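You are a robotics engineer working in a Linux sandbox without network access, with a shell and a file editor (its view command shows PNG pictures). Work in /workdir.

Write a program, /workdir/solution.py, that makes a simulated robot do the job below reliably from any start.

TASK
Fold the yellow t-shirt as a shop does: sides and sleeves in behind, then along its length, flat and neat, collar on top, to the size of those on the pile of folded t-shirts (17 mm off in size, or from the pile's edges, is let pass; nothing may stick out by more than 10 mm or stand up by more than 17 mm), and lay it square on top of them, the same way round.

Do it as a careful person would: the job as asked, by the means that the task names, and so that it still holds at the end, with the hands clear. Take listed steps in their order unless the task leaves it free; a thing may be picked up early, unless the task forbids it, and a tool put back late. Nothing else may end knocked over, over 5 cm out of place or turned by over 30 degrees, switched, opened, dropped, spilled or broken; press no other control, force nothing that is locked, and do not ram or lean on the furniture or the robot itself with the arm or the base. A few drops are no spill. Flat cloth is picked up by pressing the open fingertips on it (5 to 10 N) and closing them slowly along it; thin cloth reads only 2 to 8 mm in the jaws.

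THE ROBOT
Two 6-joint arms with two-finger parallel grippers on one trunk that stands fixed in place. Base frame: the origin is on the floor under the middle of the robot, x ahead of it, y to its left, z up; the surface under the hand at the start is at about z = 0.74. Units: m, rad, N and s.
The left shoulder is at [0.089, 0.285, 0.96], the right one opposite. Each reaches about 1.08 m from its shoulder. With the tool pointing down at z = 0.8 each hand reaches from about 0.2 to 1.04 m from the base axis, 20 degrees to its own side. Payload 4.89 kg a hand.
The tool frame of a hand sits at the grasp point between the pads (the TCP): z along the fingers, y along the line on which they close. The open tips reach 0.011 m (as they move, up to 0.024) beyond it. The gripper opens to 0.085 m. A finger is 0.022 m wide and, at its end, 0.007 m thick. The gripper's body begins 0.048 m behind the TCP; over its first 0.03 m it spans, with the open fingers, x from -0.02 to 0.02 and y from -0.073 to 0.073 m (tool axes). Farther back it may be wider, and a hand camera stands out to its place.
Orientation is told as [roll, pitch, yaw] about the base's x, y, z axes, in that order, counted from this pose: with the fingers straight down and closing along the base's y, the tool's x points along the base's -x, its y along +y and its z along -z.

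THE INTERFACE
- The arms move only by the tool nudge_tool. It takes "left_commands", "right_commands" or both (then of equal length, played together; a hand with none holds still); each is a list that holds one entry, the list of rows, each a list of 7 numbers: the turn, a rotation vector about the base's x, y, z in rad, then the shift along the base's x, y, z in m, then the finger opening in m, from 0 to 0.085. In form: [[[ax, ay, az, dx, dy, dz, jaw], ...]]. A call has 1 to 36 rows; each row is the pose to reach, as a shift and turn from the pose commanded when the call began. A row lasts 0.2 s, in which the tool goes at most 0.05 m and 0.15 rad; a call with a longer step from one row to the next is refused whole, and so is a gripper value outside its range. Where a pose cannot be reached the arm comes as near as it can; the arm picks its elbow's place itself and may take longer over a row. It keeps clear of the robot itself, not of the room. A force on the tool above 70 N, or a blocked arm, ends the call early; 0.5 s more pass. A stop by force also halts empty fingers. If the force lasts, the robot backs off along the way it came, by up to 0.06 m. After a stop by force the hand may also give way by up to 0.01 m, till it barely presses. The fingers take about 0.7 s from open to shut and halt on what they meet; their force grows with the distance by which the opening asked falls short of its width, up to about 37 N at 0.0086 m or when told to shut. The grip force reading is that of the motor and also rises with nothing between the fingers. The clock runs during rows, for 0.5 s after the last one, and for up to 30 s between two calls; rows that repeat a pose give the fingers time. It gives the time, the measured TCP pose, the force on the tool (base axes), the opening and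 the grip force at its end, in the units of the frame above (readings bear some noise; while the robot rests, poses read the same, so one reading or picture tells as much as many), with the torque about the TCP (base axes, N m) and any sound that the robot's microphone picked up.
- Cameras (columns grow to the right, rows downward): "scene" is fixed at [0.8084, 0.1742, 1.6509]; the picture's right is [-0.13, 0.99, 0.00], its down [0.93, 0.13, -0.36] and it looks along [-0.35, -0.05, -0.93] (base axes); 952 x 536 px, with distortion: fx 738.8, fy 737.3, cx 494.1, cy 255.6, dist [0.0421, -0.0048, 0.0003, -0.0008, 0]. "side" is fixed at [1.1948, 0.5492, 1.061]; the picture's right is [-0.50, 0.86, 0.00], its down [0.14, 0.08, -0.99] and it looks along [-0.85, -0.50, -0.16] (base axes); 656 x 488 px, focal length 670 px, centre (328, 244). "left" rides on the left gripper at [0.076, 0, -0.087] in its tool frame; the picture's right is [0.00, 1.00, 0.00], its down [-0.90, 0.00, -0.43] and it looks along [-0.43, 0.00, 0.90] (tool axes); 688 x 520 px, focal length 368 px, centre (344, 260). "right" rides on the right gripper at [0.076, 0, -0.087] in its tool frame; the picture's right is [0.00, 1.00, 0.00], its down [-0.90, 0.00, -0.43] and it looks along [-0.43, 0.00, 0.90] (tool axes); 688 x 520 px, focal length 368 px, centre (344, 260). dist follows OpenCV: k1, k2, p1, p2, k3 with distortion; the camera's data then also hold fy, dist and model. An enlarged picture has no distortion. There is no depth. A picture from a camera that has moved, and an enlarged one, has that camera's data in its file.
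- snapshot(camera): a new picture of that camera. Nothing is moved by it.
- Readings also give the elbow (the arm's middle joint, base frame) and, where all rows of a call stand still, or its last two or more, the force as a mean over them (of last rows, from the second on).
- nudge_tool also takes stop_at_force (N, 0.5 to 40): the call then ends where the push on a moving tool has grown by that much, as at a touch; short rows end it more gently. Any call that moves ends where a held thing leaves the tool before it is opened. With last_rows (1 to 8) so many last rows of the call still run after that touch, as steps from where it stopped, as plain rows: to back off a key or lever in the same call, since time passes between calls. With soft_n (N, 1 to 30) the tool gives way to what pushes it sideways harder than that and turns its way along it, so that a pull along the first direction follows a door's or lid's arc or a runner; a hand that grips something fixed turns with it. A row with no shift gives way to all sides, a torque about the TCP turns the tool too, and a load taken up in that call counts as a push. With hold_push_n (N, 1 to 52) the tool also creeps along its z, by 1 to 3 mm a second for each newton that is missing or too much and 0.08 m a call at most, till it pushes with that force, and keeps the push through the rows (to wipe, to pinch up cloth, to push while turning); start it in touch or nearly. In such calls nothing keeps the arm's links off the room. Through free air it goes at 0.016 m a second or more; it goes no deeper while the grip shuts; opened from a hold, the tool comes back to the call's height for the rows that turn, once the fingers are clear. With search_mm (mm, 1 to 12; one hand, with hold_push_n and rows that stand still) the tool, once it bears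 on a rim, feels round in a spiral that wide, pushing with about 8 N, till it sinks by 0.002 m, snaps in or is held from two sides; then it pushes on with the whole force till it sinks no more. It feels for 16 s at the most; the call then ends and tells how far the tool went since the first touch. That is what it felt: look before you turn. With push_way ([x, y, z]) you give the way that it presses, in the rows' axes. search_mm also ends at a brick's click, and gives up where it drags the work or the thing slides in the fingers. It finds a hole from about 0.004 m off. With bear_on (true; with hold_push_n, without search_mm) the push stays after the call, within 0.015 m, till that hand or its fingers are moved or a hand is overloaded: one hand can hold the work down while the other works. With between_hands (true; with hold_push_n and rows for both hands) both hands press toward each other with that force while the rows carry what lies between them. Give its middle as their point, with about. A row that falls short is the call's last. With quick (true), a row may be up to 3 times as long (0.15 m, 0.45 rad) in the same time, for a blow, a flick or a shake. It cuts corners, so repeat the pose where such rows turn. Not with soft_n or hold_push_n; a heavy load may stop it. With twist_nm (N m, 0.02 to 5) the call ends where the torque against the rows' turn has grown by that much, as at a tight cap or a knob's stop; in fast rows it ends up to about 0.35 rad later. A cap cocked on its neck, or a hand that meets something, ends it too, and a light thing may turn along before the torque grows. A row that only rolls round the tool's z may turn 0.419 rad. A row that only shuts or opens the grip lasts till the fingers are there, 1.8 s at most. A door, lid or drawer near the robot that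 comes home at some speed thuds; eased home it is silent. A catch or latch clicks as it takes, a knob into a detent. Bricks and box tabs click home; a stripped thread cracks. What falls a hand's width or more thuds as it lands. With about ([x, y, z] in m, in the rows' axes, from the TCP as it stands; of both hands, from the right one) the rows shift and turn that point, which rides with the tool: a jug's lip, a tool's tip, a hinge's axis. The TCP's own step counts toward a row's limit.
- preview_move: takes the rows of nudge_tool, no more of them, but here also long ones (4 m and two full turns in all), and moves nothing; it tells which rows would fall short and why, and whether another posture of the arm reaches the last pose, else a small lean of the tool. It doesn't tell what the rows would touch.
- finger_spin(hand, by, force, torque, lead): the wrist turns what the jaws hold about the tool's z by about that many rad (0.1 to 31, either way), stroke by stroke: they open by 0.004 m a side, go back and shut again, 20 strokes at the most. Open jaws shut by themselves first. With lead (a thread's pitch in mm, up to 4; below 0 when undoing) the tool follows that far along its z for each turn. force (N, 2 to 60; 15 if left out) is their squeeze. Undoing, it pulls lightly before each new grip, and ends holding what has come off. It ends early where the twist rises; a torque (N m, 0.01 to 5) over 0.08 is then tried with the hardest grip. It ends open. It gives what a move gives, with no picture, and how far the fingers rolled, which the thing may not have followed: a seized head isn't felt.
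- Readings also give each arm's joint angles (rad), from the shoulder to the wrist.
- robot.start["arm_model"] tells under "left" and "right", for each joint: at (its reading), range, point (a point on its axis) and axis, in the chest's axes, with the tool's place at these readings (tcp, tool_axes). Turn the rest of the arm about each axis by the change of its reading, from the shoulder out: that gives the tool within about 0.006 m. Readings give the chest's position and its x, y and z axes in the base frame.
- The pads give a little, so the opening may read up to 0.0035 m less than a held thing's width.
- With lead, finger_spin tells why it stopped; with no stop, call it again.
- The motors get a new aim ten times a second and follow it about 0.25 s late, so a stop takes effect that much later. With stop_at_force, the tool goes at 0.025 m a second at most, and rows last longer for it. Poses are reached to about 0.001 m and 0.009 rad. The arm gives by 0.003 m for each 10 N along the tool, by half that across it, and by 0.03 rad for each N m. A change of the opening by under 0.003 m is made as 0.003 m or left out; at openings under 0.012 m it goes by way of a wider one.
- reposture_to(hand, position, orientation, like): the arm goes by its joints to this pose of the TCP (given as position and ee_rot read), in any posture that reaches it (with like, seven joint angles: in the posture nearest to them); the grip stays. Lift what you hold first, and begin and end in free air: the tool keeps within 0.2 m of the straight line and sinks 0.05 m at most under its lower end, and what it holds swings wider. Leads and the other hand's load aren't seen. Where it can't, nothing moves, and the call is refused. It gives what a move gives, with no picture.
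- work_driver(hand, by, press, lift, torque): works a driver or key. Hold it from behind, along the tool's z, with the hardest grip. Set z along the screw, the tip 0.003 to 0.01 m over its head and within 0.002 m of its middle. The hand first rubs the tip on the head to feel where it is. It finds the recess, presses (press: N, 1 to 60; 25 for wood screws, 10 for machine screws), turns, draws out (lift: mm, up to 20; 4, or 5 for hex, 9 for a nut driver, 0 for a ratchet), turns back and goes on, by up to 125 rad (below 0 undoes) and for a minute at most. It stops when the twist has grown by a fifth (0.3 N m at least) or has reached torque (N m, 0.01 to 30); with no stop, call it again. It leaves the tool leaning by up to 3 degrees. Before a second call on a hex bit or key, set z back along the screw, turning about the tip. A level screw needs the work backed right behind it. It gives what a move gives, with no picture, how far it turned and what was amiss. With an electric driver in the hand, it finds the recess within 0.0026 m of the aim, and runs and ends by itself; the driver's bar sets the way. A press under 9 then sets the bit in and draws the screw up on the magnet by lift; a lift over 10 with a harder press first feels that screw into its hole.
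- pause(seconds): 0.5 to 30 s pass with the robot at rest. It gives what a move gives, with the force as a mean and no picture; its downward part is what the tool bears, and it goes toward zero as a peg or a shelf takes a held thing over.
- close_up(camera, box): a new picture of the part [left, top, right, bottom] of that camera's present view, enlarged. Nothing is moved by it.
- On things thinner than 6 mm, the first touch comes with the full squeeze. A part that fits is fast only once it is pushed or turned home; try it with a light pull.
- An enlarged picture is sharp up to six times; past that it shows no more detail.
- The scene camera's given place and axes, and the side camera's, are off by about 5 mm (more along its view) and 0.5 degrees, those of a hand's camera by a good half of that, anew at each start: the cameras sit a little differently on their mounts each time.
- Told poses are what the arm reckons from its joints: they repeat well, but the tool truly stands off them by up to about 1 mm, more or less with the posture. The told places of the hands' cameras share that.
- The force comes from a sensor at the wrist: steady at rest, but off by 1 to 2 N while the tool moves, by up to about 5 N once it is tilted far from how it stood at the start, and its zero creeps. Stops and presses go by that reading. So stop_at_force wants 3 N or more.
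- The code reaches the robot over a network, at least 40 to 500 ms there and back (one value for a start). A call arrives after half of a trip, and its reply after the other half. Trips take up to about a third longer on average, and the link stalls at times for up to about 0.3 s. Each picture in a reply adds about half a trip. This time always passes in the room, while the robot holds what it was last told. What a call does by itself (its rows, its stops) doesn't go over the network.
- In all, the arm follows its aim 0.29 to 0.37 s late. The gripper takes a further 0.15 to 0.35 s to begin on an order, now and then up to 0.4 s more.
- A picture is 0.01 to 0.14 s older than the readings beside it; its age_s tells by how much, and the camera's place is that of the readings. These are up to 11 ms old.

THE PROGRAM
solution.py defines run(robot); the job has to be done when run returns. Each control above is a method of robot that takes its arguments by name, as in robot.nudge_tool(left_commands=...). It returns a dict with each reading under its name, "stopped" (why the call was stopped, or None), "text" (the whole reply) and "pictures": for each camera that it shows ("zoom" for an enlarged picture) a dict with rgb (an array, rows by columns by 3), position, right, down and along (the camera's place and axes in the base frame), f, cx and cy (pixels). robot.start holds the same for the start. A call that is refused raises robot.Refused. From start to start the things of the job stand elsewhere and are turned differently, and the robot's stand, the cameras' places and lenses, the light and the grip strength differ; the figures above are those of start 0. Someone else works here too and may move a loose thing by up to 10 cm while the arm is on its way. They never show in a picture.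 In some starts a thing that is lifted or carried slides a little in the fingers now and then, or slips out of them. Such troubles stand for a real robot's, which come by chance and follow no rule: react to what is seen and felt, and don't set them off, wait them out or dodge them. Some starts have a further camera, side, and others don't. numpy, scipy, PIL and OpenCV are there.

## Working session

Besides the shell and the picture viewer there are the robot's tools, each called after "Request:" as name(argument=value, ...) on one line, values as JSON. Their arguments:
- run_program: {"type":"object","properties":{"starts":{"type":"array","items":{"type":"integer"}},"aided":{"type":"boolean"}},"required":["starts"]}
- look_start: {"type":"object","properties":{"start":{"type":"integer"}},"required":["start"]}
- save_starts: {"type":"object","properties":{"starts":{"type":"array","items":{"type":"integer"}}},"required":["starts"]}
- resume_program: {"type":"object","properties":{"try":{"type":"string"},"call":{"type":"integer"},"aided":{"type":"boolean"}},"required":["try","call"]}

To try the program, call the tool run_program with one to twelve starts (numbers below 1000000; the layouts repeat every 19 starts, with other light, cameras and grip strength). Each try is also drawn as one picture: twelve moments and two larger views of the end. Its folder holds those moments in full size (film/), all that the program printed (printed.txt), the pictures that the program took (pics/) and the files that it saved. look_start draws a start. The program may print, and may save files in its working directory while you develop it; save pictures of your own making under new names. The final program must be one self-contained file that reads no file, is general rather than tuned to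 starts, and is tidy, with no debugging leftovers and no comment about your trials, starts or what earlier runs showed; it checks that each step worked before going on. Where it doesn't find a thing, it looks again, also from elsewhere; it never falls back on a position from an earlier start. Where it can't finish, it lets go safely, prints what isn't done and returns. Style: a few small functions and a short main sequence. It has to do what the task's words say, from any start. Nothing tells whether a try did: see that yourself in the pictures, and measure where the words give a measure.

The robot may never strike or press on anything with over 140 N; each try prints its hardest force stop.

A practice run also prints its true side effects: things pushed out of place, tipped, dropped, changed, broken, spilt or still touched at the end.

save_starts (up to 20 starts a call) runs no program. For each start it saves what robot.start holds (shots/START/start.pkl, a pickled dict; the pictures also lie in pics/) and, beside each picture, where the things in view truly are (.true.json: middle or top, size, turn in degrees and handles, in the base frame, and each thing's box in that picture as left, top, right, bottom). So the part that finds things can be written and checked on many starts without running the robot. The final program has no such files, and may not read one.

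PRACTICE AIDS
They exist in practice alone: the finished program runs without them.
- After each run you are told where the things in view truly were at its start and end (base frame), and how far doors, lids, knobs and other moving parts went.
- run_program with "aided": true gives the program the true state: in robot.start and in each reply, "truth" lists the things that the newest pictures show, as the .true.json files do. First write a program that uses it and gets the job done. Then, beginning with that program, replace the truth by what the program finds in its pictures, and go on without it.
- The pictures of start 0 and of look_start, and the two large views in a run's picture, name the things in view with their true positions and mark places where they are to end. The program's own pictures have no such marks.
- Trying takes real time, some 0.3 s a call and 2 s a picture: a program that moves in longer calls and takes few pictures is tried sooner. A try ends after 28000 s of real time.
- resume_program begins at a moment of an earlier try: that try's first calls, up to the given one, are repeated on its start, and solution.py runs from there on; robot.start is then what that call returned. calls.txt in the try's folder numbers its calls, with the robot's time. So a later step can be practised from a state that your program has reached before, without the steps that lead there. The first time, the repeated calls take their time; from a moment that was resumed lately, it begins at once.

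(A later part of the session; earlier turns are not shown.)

View /workdir/viz/starts_0.jpg

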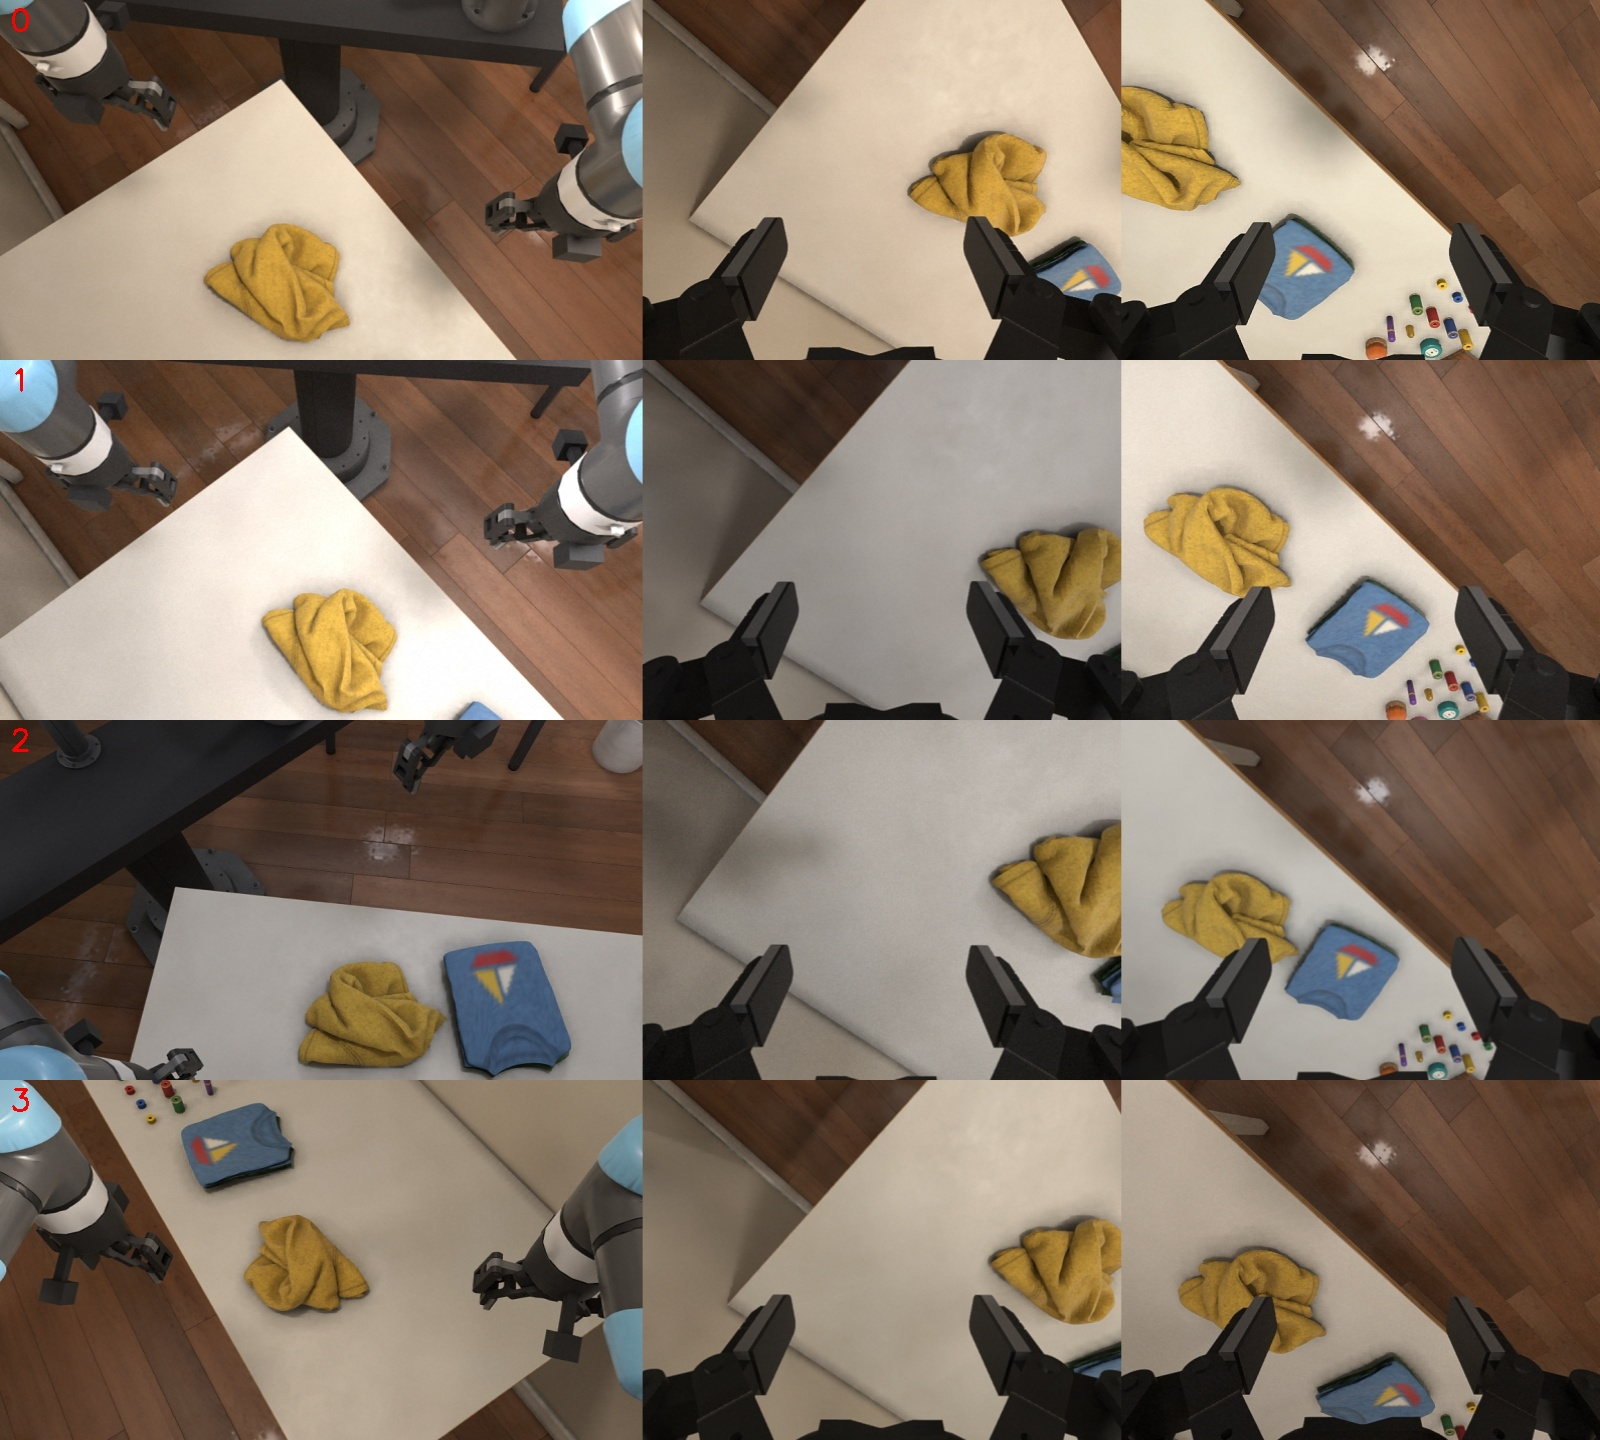

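View /workdir/viz/starts_4.jpg

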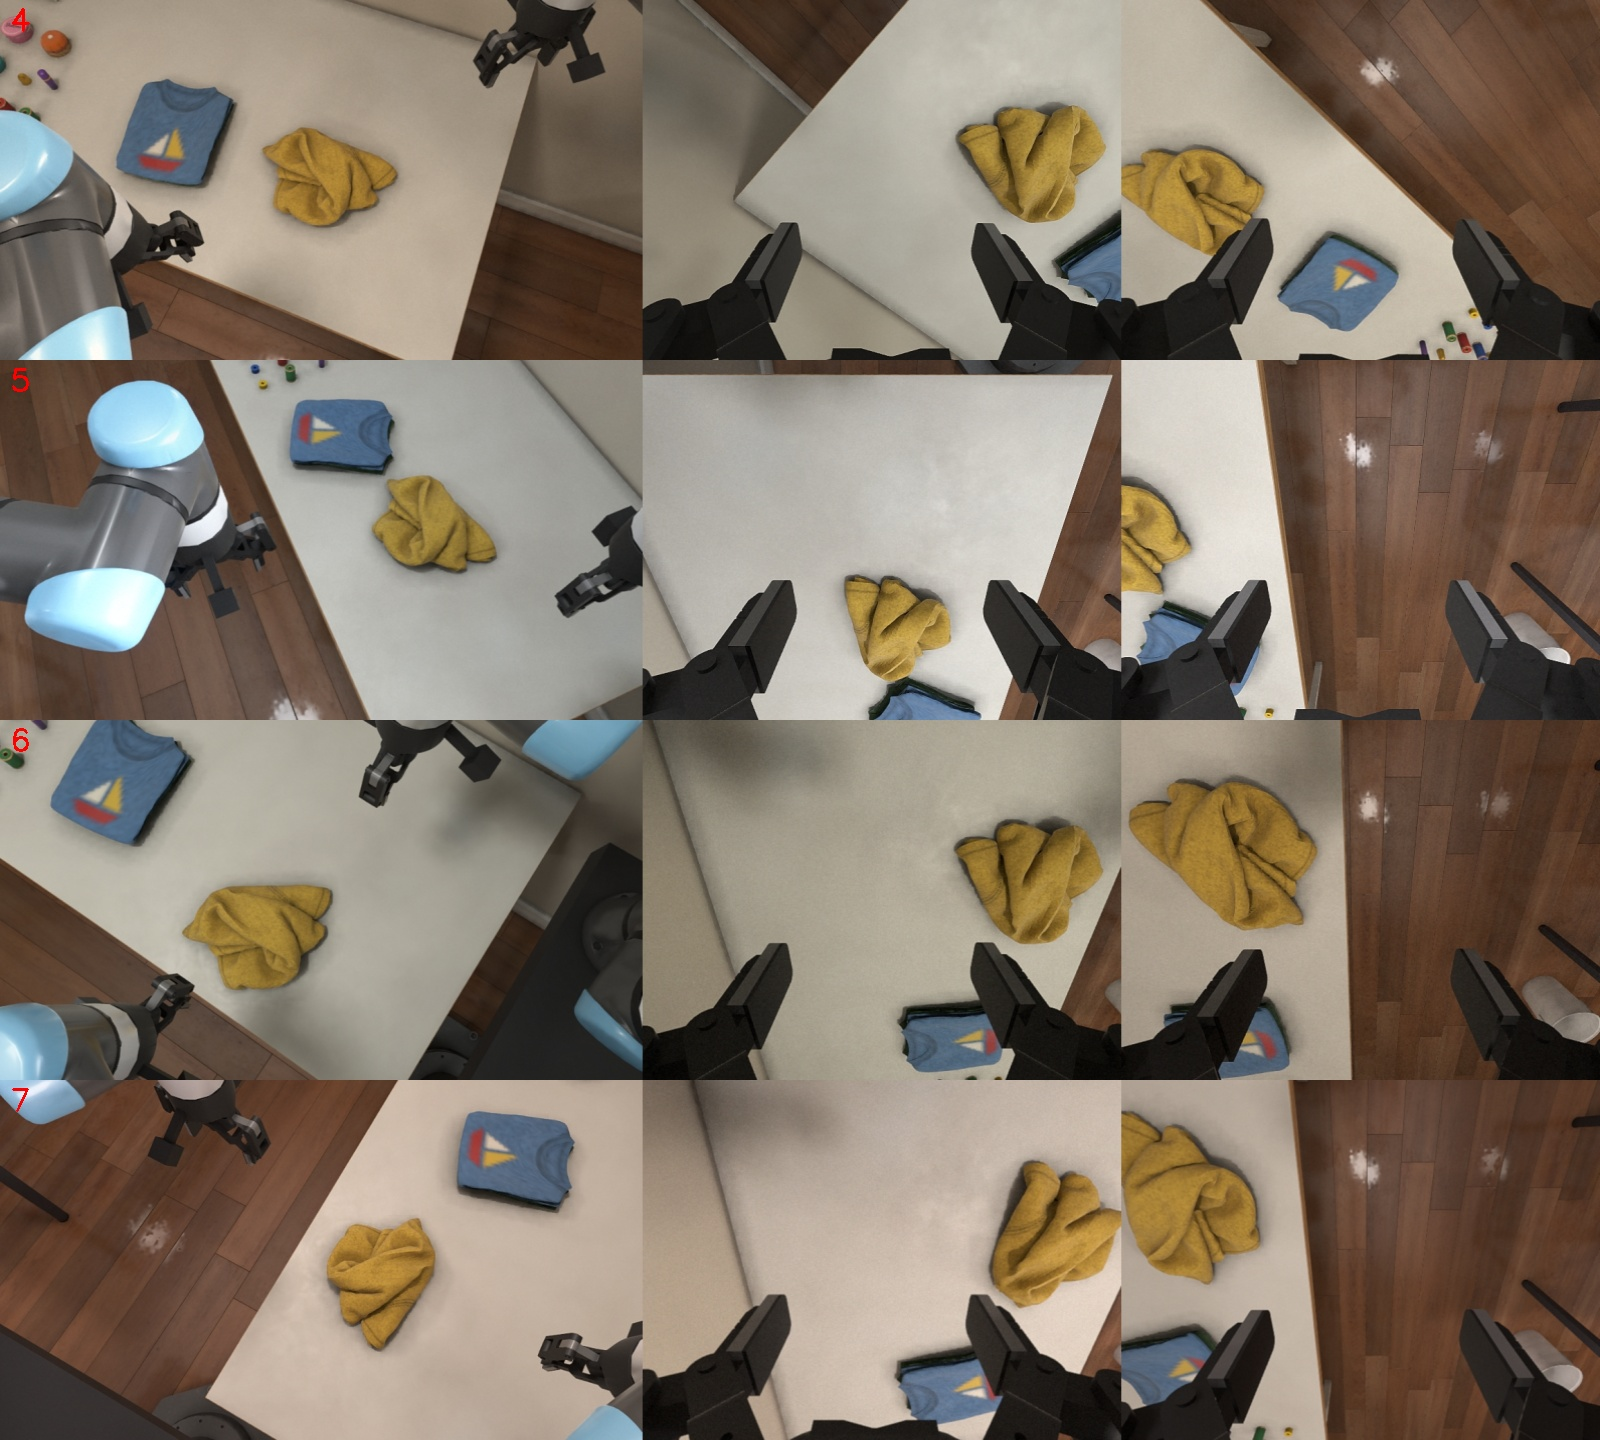

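View /workdir/viz/starts_8.jpg

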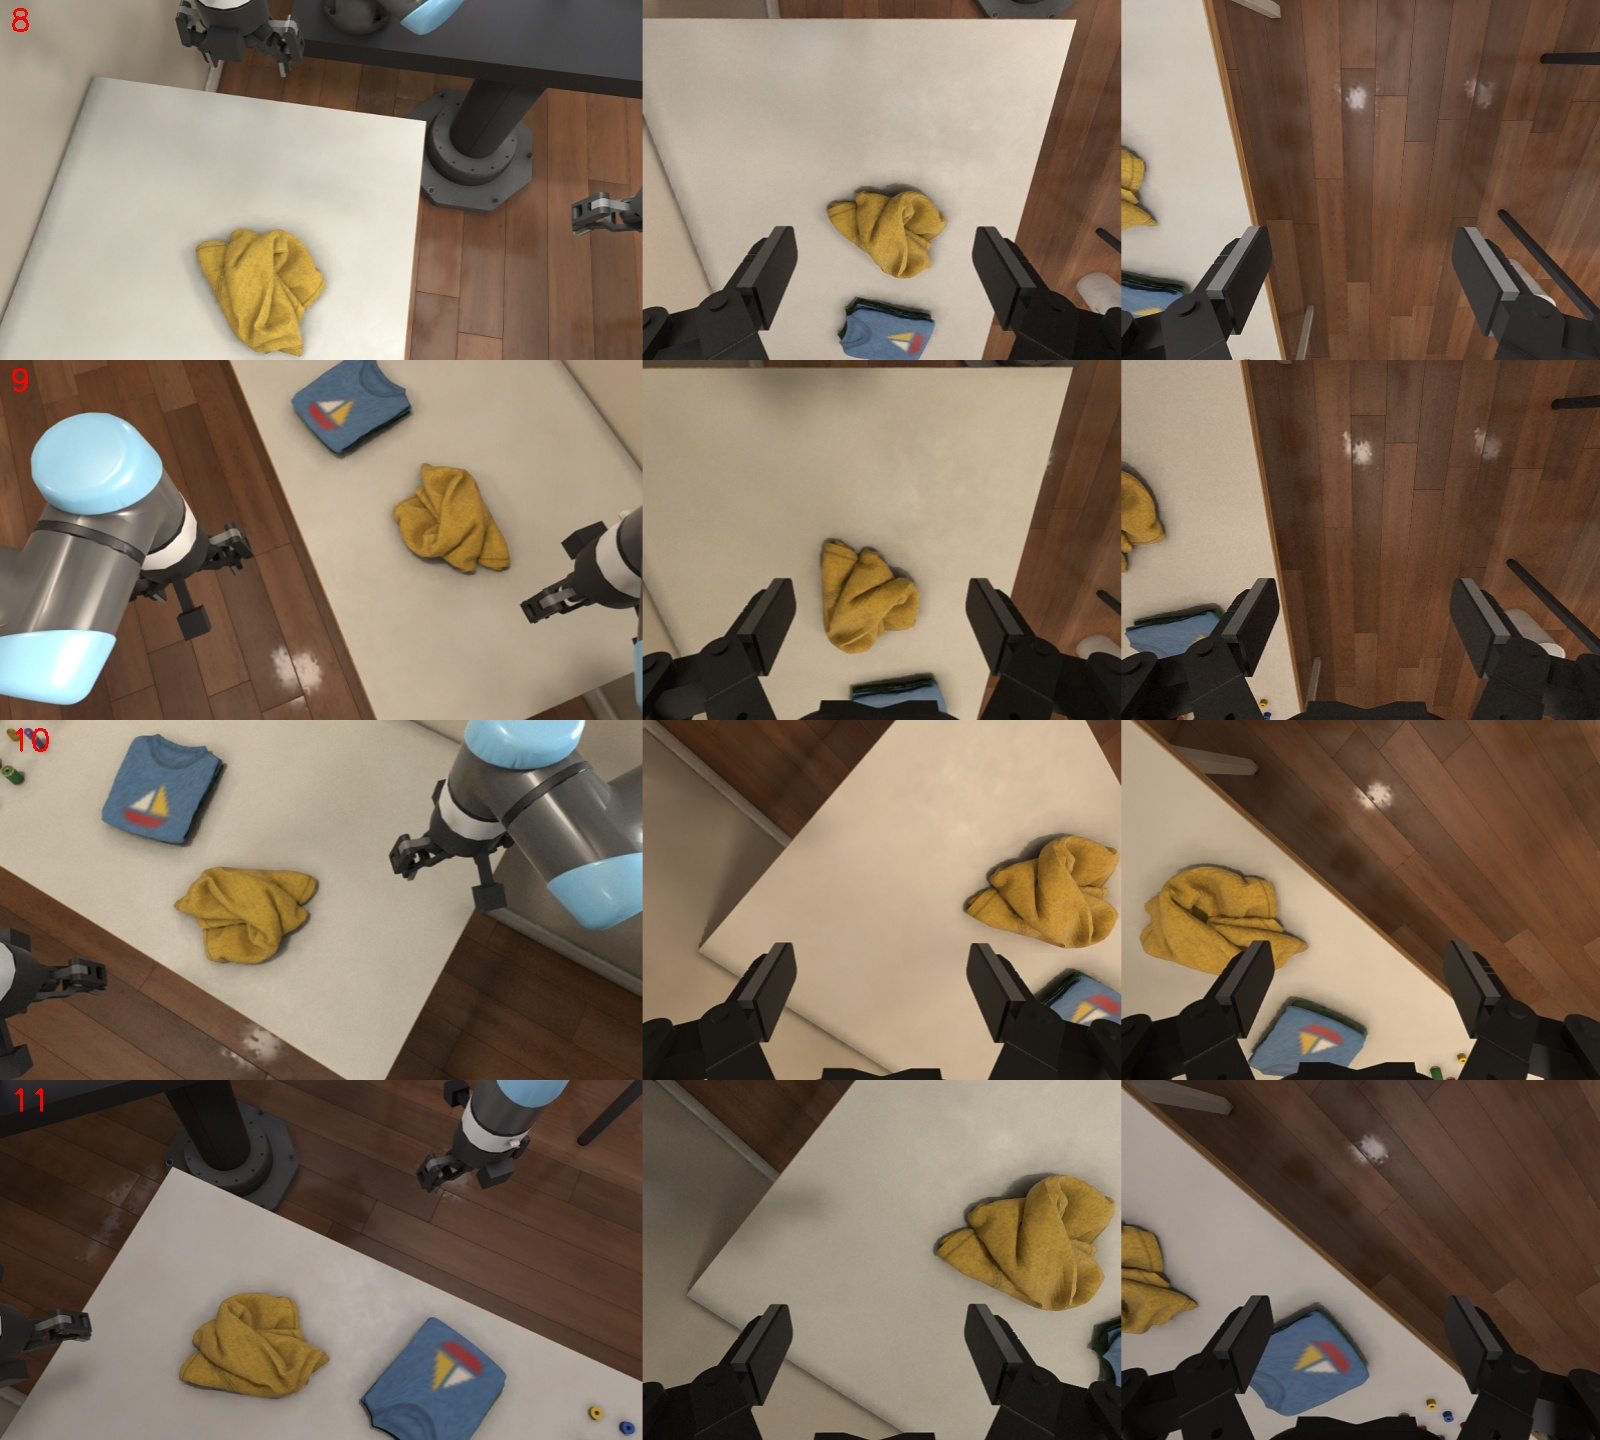

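View /workdir/viz/starts_12.jpg

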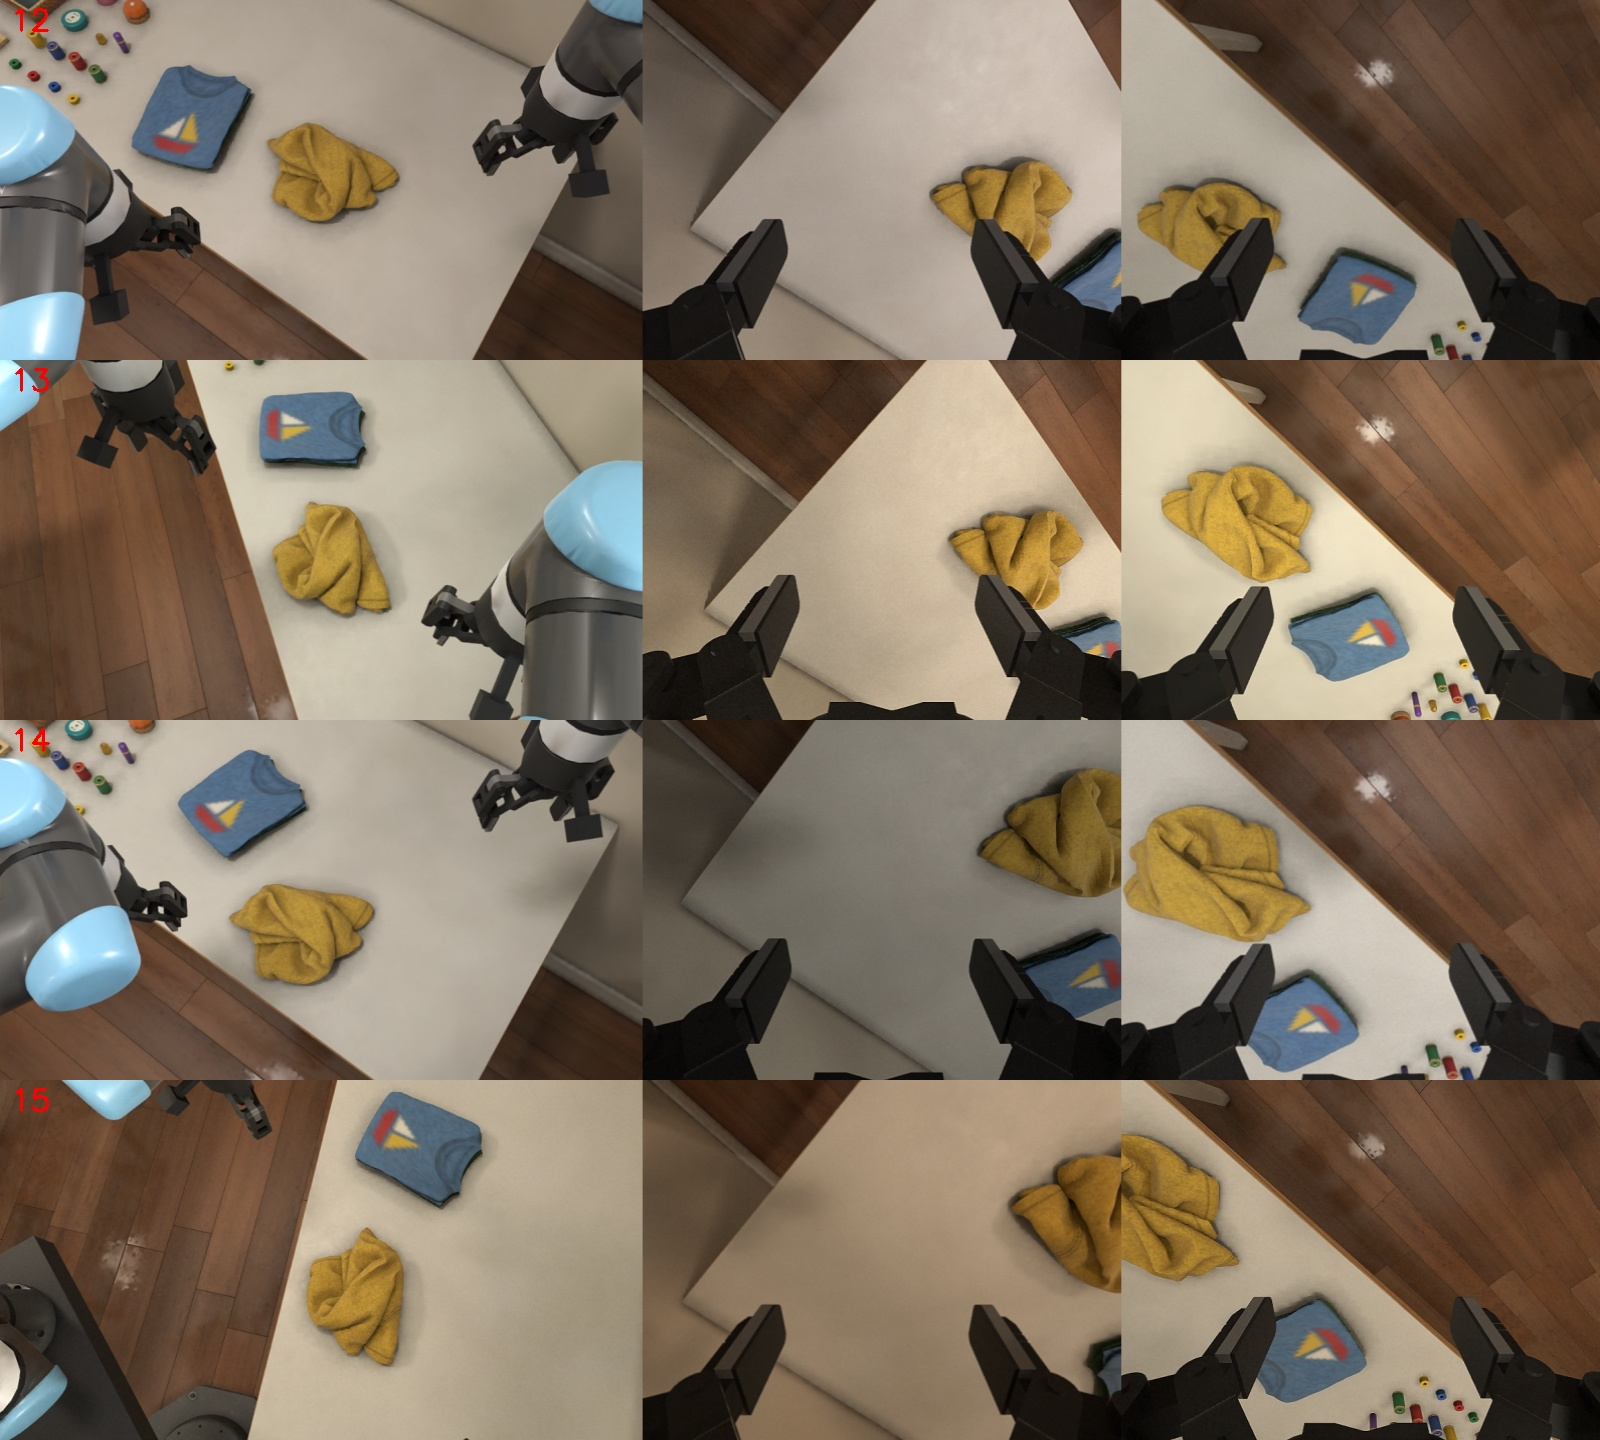

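View /workdir/viz/starts_16.jpg

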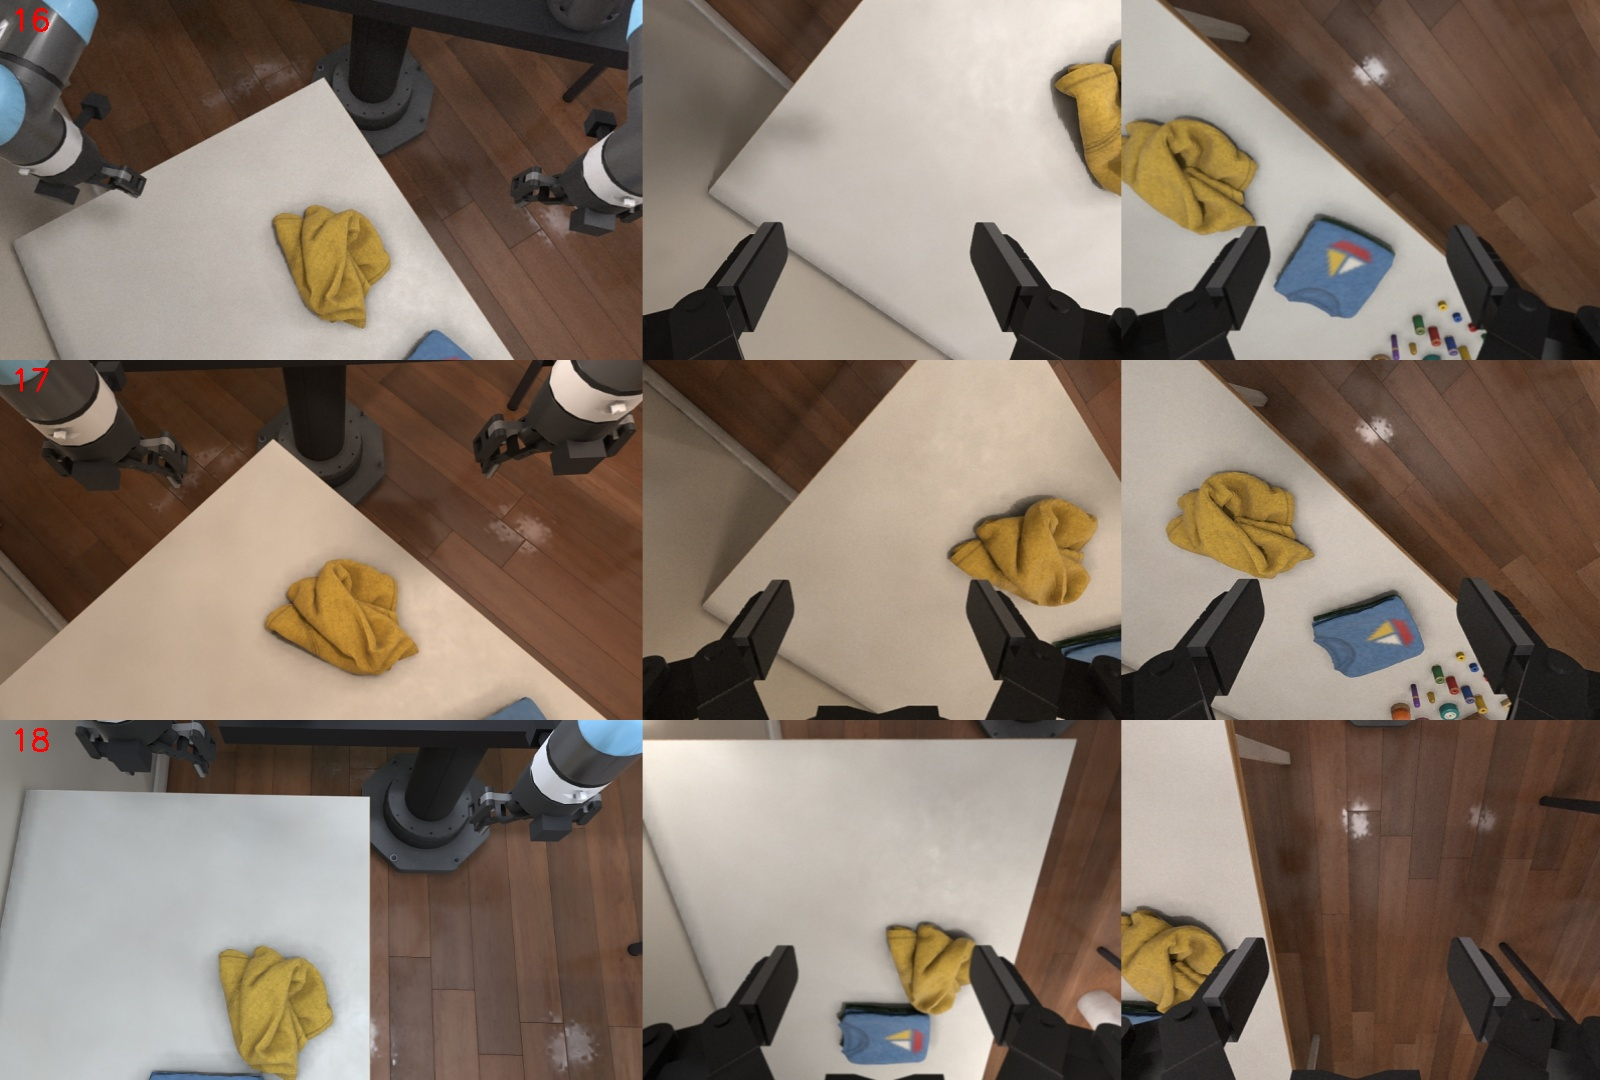

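```bash
cd /workdir; cat > solution.py <<'E'
import time, os, numpy as np
def run(robot):
    print(os.getcwd(), os.listdir('.'))
    t=time.time()
    print(robot.start.get('truth'))
    r=robot.close_up(camera='scene', box=[290,320,530,520]); print('closeup',time.time()-t, list(r['pictures']), r['text']); t=time.time()
    s=robot.start
    p=np.array(s['left_position']); goal=np.array([0.69,0.06,0.88])
    pr=np.array(s['right_position']); goalr=np.array([0.45,-0.35,1.1])
    n=12
    rows=[[0,0,0,*((goal-p)*(i+1)/n),0.05] for i in range(n)]
    rowsr=[[0,0,0,*((goalr-pr)*(i+1)/n),0.085] for i in range(n)]
    r=robot.preview_move(left_commands=[rows],right_commands=[rowsr]); print('preview',time.time()-t, r); t=time.time()
    r=robot.nudge_tool(left_commands=[rows],right_commands=[rowsr]); print('move',time.time()-t, list(r['pictures']), r['text']); t=time.time()
    print({k:v for k,v in r.items() if k not in ('pictures','text')})
    rows=[[0,0,0,0,0,-0.02*(i+1),0.05] for i in range(7)]
    r=robot.nudge_tool(left_commands=[rows],stop_at_force=5); print('down',time.time()-t, list(r['pictures']), r['text']); t=time.time()
    rows=[[0,0,0,0,0,0,0.05*(1-(i+1)/5)] for i in range(5)]
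    r=robot.nudge_tool(left_commands=[rows]); print('close',time.time()-t, list(r['pictures']), r['text']); t=time.time()
    rows=[[0,0,0,-0.01*(i+1),0,0.04*(i+1),0.0] for i in range(13)]
    r=robot.nudge_tool(left_commands=[rows]); print('lift',time.time()-t, list(r['pictures']), r['text']); t=time.time()
    for c in ('scene','side','left','right'):
        r=robot.snapshot(camera=c); print('snap',c,time.time()-t); t=time.time()
    print(r.get('truth'))
E
```

```text
(no output)
```

Request:
run_program(starts=[0], aided=true)

```text
start 0: the program ran to its end; ended at 20 s after 10 calls; force stops 0; side effects: boat tee is still touched; picture: runs/002_start0/film.png
truly, at the start (base frame, m): yellow t-shirt middle [0.686, 0.063, 0.766], its own corners (two of the hem, then the upper outer ends) [[0.696, 0.046, 0.741], [0.706, 0.113, 0.741], [0.712, 0.154, 0.745], [0.691, -0.036, 0.741]], the middle of its top edge [0.759, 0.152, 0.741], 24% lying open; folded blue t-shirt middle [0.931, 0.26, 0.771], turned -137.0 degrees
truly, at the end (base frame, m): yellow t-shirt middle [0.56, 0.057, 1.184], its own corners (two of the hem, then the upper outer ends) [[0.533, 0.05, 1.039], [0.546, 0.089, 1.036], [0.582, 0.079, 1.094], [0.566, 0.003, 1.141]], the middle of its top edge [0.64, 0.12, 1.18], 15% lying open
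ight_elbow: [-0.0549, -0.3941, 1.3679]
left joints allow a turn about the tool's z of: [3.316, -2.618]
chest position: [-0.0001, 0.0001, 0.9599]
chest axes: [[1.0, 0.0, 0.0], [0.0, 1.0, 0.0], [0.0, 0.0, 1.0]]
stopped in row 6 (left hand): the force on the tool changed by as much as was asked; the commanded pose now lies on the row's line, as far along as the tool got
close 115.02052474021912 [] clock: 14.0
left_position: [0.6904, 0.0599, 0.7819]
left_ee_rot: [0.004, -0.001, 0.0]
left_force: [0.9, -0.2, 4.2]
left_mean force: [0.21, -0.04, 4.61]
left_ft_torque: [0.09, 0.05, 0.0]
left_gripper_width: 0.0052
left_finger_force: 36.8
left_joint angles: [0.335, 0.785, 0.0, 1.433, 2.218, 1.574, 0.333]
left_elbow: [0.3419, 0.3149, 1.2601]
right_position: [0.4504, -0.3494, 1.0995]
right_ee_rot: [0.0, 0.0, 0.0]
right_force: [0.5, 0.2, 0.2]
right_mean force: [0.35, 0.14, 0.18]
right_ft_torque: [-0.01, 0.07, 0.0]
right_gripper_width: 0.0853
right_finger_force: 0.1
right_joint angles: [-0.166, -0.281, 0.0, 1.92, 1.639, 1.571, -0.166]
right_elbow: [-0.0549, -0.3941, 1.3679]
left joints allow a turn about the tool's z of: [3.316, -2.618]
chest position: [-0.0002, 0.0001, 0.9599]
chest axes: [[1.0, 0.0, 0.0001], [0.0, 1.0, 0.0], [-0.0001, 0.0, 1.0]]
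lift 64.31590867042542 [] clock: 17.7
left_position: [0.56, 0.0603, 1.3]
left_ee_rot: [0.004, 0.002, -0.002]
left_force: [-0.3, 0.1, -0.4]
left_ft_torque: [0.01, -0.05, 0.0]
left_gripper_width: 0.0052
left_finger_force: 36.6
left_joint angles: [0.405, 0.38, 0.0, 0.691, 1.07, 1.574, 0.405]
left_elbow: [0.202, 0.3512, 1.355]
right_position: [0.4506, -0.3494, 1.0994]
right_ee_rot: [0.0, 0.0, 0.0]
right_force: [0.3, 0.2, 0.3]
right_ft_torque: [-0.02, 0.04, 0.0]
right_gripper_width: 0.0853
right_finger_force: 0.0
right_joint angles: [-0.166, -0.281, 0.0, 1.92, 1.639, 1.571, -0.166]
right_elbow: [-0.0549, -0.3941, 1.3679]
left joints allow a turn about the tool's z of: [3.316, -2.618]
chest position: [-0.0, 0.0001, 0.9599]
chest axes: [[1.0, 0.0, -0.0001], [0.0, 1.0, 0.0], [0.0001, 0.0, 1.0]]
snap scene 9.59128212928772
snap side 9.247386693954468
snap left 9.50479006767273
snap right 9.409605264663696
[{'name': 'yellow t-shirt', 'centre': [0.56, 0.057, 1.184], 'corners': [[0.609, 0.143, 1.155], [0.463, 0.035, 1.085], [0.547, -0.021, 1.142], [0.67, 0.111, 1.188]], 'top_z': 1.294, 'own_corners': [[0.533, 0.048, 1.039], [0.546, 0.088, 1.036], [0.582, 0.078, 1.094], [0.566, 0.002, 1.141]], 'lies_open': 0.15, 'neck': [0.64, 0.12, 1.18]}]
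```

```bash
cd /workdir; ls -R runs; cat runs/002_start0/calls.txt; grep -v '^left_\|^right_\|^chest' runs/002_start0/printed.txt | cut -c1-1500
```

```text
runs:
002_start0

runs/002_start0:
calls.txt
film
film.png
pics
printed.txt
solution.py

runs/002_start0/film:
00_0s.png
01_0s.png
02_10s.png
03_10s.png
04_10s.png
05_18s.png
06_18s.png
07_18s.png
08_18s.png
09_18s.png
10_20s.png
11_20s.png

runs/002_start0/pics:
000_left.json
000_left.png
000_right.json
000_right.png
000_scene.json
000_scene.png
000_side.json
000_side.png
001_zoom.json
001_zoom.png
009_scene.json
009_scene.png
010_side.json
010_side.png
011_left.json
011_left.png
012_right.json
012_right.png
1 0.2 s close_up
2 0.8 s preview_move
3 4.2 s nudge_tool
4 9.6 s nudge_tool
5 14.0 s nudge_tool
6 17.7 s nudge_tool
7 18.1 s snapshot
8 18.6 s snapshot
9 19.1 s snapshot
10 19.7 s snapshot
/workdir/runs/002_start0 ['.link', 'solution.py', 'printed.txt', 'pics']
[{'name': 'yellow t-shirt', 'centre': [0.686, 0.063, 0.766], 'corners': [[0.622, 0.161, 0.745], [0.588, 0.041, 0.771], [0.706, -0.071, 0.747], [0.782, 0.126, 0.748]], 'top_z': 0.813, 'own_corners': [[0.696, 0.046, 0.741], [0.706, 0.113, 0.741], [0.712, 0.154, 0.745], [0.691, -0.036, 0.741]], 'lies_open': 0.24, 'neck': [0.759, 0.152, 0.741]}, {'name': 'folded blue t-shirt', 'centre': [0.931, 0.26, 0.771], 'size': [0.189, 0.229, 0.021], 'yaw': -137.0, 'tilt': 0, 'foot_top_z': [0.761, 0.782]}]
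closeup 1.94268798828125 ['zoom'] 2.69 times; it has an f, cx and cy of its own
preview 1.0096442699432373 {'stopped': None, 'text': 'every row is in reach', 'every row is in reach': '', 'truth': [{'name': 'yellow t-shirt', 'centre': [0.686, 0.063, 0.766], 'corners': [[0.622, 0.161, 0.745], [0.588, 0.041, 0.771], [0.706, -0.071, 0.747], [0.782, 0.126, 0.748]], 'top_z': 0.813, 'own_corners': [[0.696, 0.046, 0.741], [0.706, 0.113, 0.741], [0.712, 0.154, 0.745], [0.691, -0.036, 0.741]], 'lies_open': 0.24, 'neck': [0.759, 0.152, 0.741]}, {'name': 'folded blue t-shirt', 'centre': [0.931, 0.26, 0.771], 'size': [0.189, 0.229, 0.021], 'yaw': -137.0, 'tilt': 0, 'foot_top_z': [0.761, 0.782]}], 'pictures': {}}
move 4.511773586273193 [] clock: 4.2
left joints allow a turn about the tool's z of: [3.316, -2.618]
right joints allow a turn about the tool's z of: [3.142, -2.793]
{'stopped': None, 'clock': 4.2, 'left_position': [0.6905, 0.0601, 0.8795], 'left_ee_rot': [0.002, 0.002, 0.0], 'left_force': [-0.2, -0.1, -0.1], 'left_ft_torque': [0.01, -0.02, 0.01], 'left_gripper_width': 0.0504, 'left_finger_force': 0.0, 'left_joint angles': [0.333, 0.665, 0.0, 1.361, 2.025, 1.573, 0.333], 'left_elbow': [0.3062, 0.328, 1.2942], 'right_position': [0.4503, -0.3497, 1.0996], 'right_ee_rot': [0.002, -0.002, 0.0], 'right_force': [0.1, -0.1, 0.4], 'right_ft_torque': [0.02, 0.03, 0.0], 'right_gripper_width': 0.0853, 'right_finger_force': 0.2, 'right_joint angles': [-0.168, -0.281, 0.0, 1.92, 1.639, 1.569, -0.168], 'right_elbow': [-0.055, -0.393, 1.3681], "left joints allow a turn about the tool's z of": [3.316, -2.618], "right joints allow a turn about the tool's z of": [3.142, -2.793], 'chest position': [-0.0002, 0.0, 0.9599], 'chest axes': [[1.0, -0.0002, 0.0001], [0.0002, 1.0, 0.0001], [-0.0001, -0.0001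, 1.0]], 'truth': [{'name': 'yellow t-shirt', 'centre': [0.686, 0.063, 0.766], 'corners': [[0.622, 0.161, 0.745], [0.588, 0.041, 0.771], [0.706, -0.071, 0.747], [0.782, 0.126, 0.748]], 'top_z': 0.813, 'own_corners': [[0.696, 0.046, 0.741], [0.706, 0.113, 0.741], [0.712, 0.154, 0.745], [0.691, -0.036, 0.741]], 'lies_open': 0.24, 'neck': [0.759, 0.152, 0.741]}, {'name': 'folded blue t-shirt', 'centre': [0.931, 0.26, 0.771], 'size': [0.189, 0.229, 0.021], 'yaw': -137.0, 'tilt': 0, 'foot_top_z': [0.761, 0.782]}, {'name': 'folded green t-shirt', 'centre': [0.939, 0.25
down 54.82203555107117 [] clock: 9.6
left joints allow a turn about the tool's z of: [3.316, -2.618]
stopped in row 6 (left hand): the force on the tool changed by as much as was asked; the commanded pose now lies on the row's line, as far along as the tool got
close 115.02052474021912 [] clock: 14.0
left joints allow a turn about the tool's z of: [3.316, -2.618]
lift 64.31590867042542 [] clock: 17.7
left joints allow a turn about the tool's z of: [3.316, -2.618]
snap scene 9.59128212928772
snap side 9.247386693954468
snap left 9.50479006767273
snap right 9.409605264663696
[{'name': 'yellow t-shirt', 'centre': [0.56, 0.057, 1.184], 'corners': [[0.609, 0.143, 1.155], [0.463, 0.035, 1.085], [0.547, -0.021, 1.142], [0.67, 0.111, 1.188]], 'top_z': 1.294, 'own_corners': [[0.533, 0.048, 1.039], [0.546, 0.088, 1.036], [0.582, 0.078, 1.094], [0.566, 0.002, 1.141]], 'lies_open': 0.15, 'neck': [0.64, 0.12, 1.18]}]
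```

View /workdir/runs/002_start0/film.png

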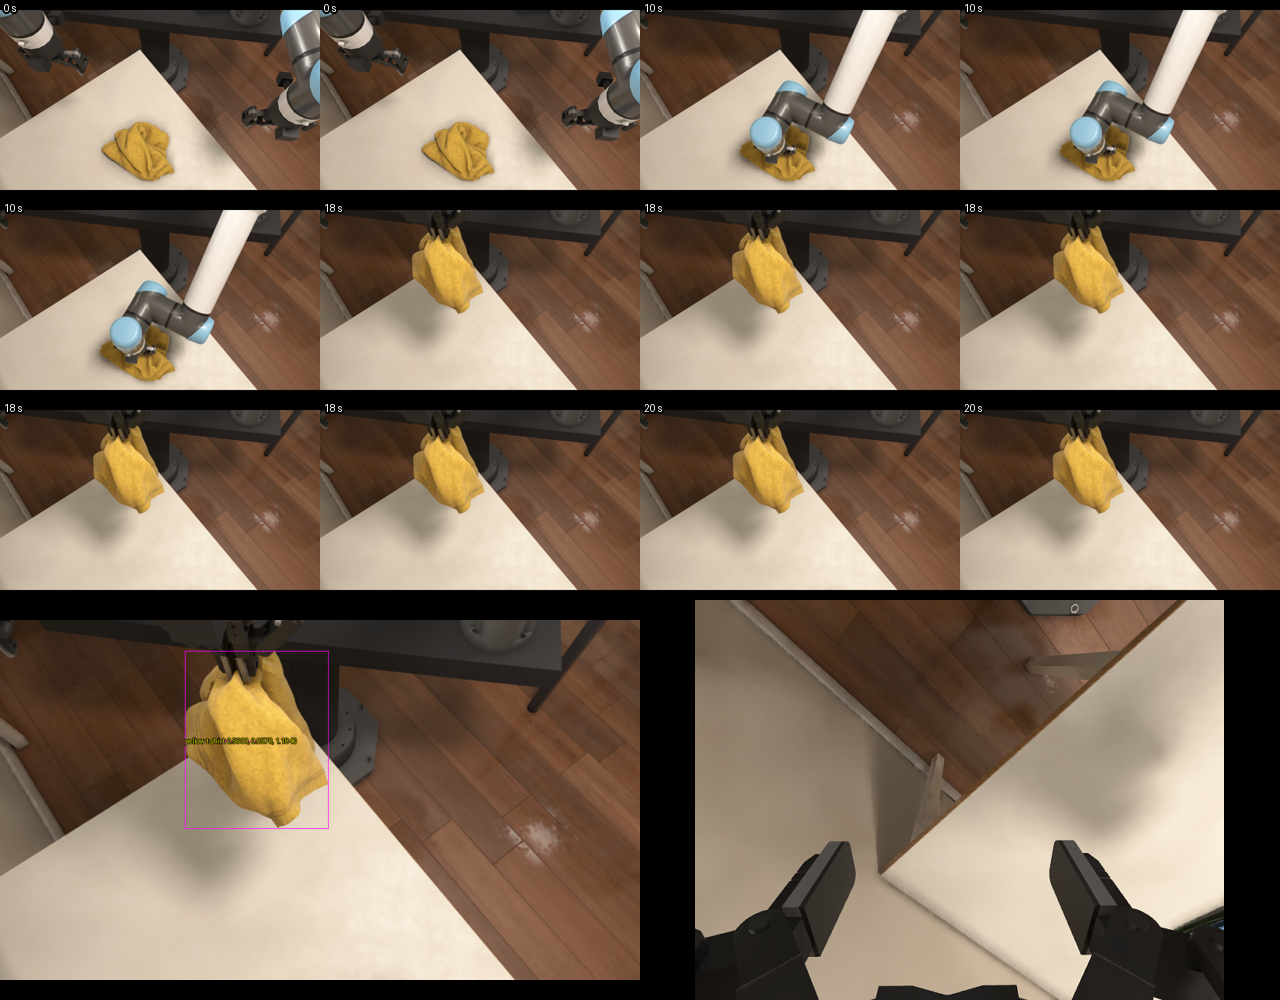

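```bash
cd /workdir; python3 -c "
import cv2,numpy as np
d='runs/002_start0/pics/'
a=[cv2.imread(d+n) for n in ('001_zoom.png','009_scene.png','010_side.png','011_left.png')]
print([x.shape for x in a])
H=536
a=[cv2.resize(x,(int(x.shape[1]*H/x.shape[0]),H)) for x in a]
r1=np.hstack(a[:2]);r2=np.hstack(a[2:]);W=max(r1.shape[1],r2.shape[1])
f=lambda r:np.pad(r,((0,0),(0,W-r.shape[1]),(0,0)))
cv2.imwrite('viz/a.jpg',np.vstack([f(r1),f(r2)]))
"; cat runs/002_start0/pics/001_zoom.json
```

```text
[(537, 952, 3), (536, 952, 3), (488, 656, 3), (520, 688, 3)]
{"position": [0.8084, 0.1742, 1.6509], "right": [-0.1342, 0.991, 0.0], "down": [0.9253, 0.1253, -0.3578], "along": [-0.3546, -0.048, -0.9338], "f": 1990.8, "cx": 701.4, "cy": -173.2, "age_s": 0.041}
```

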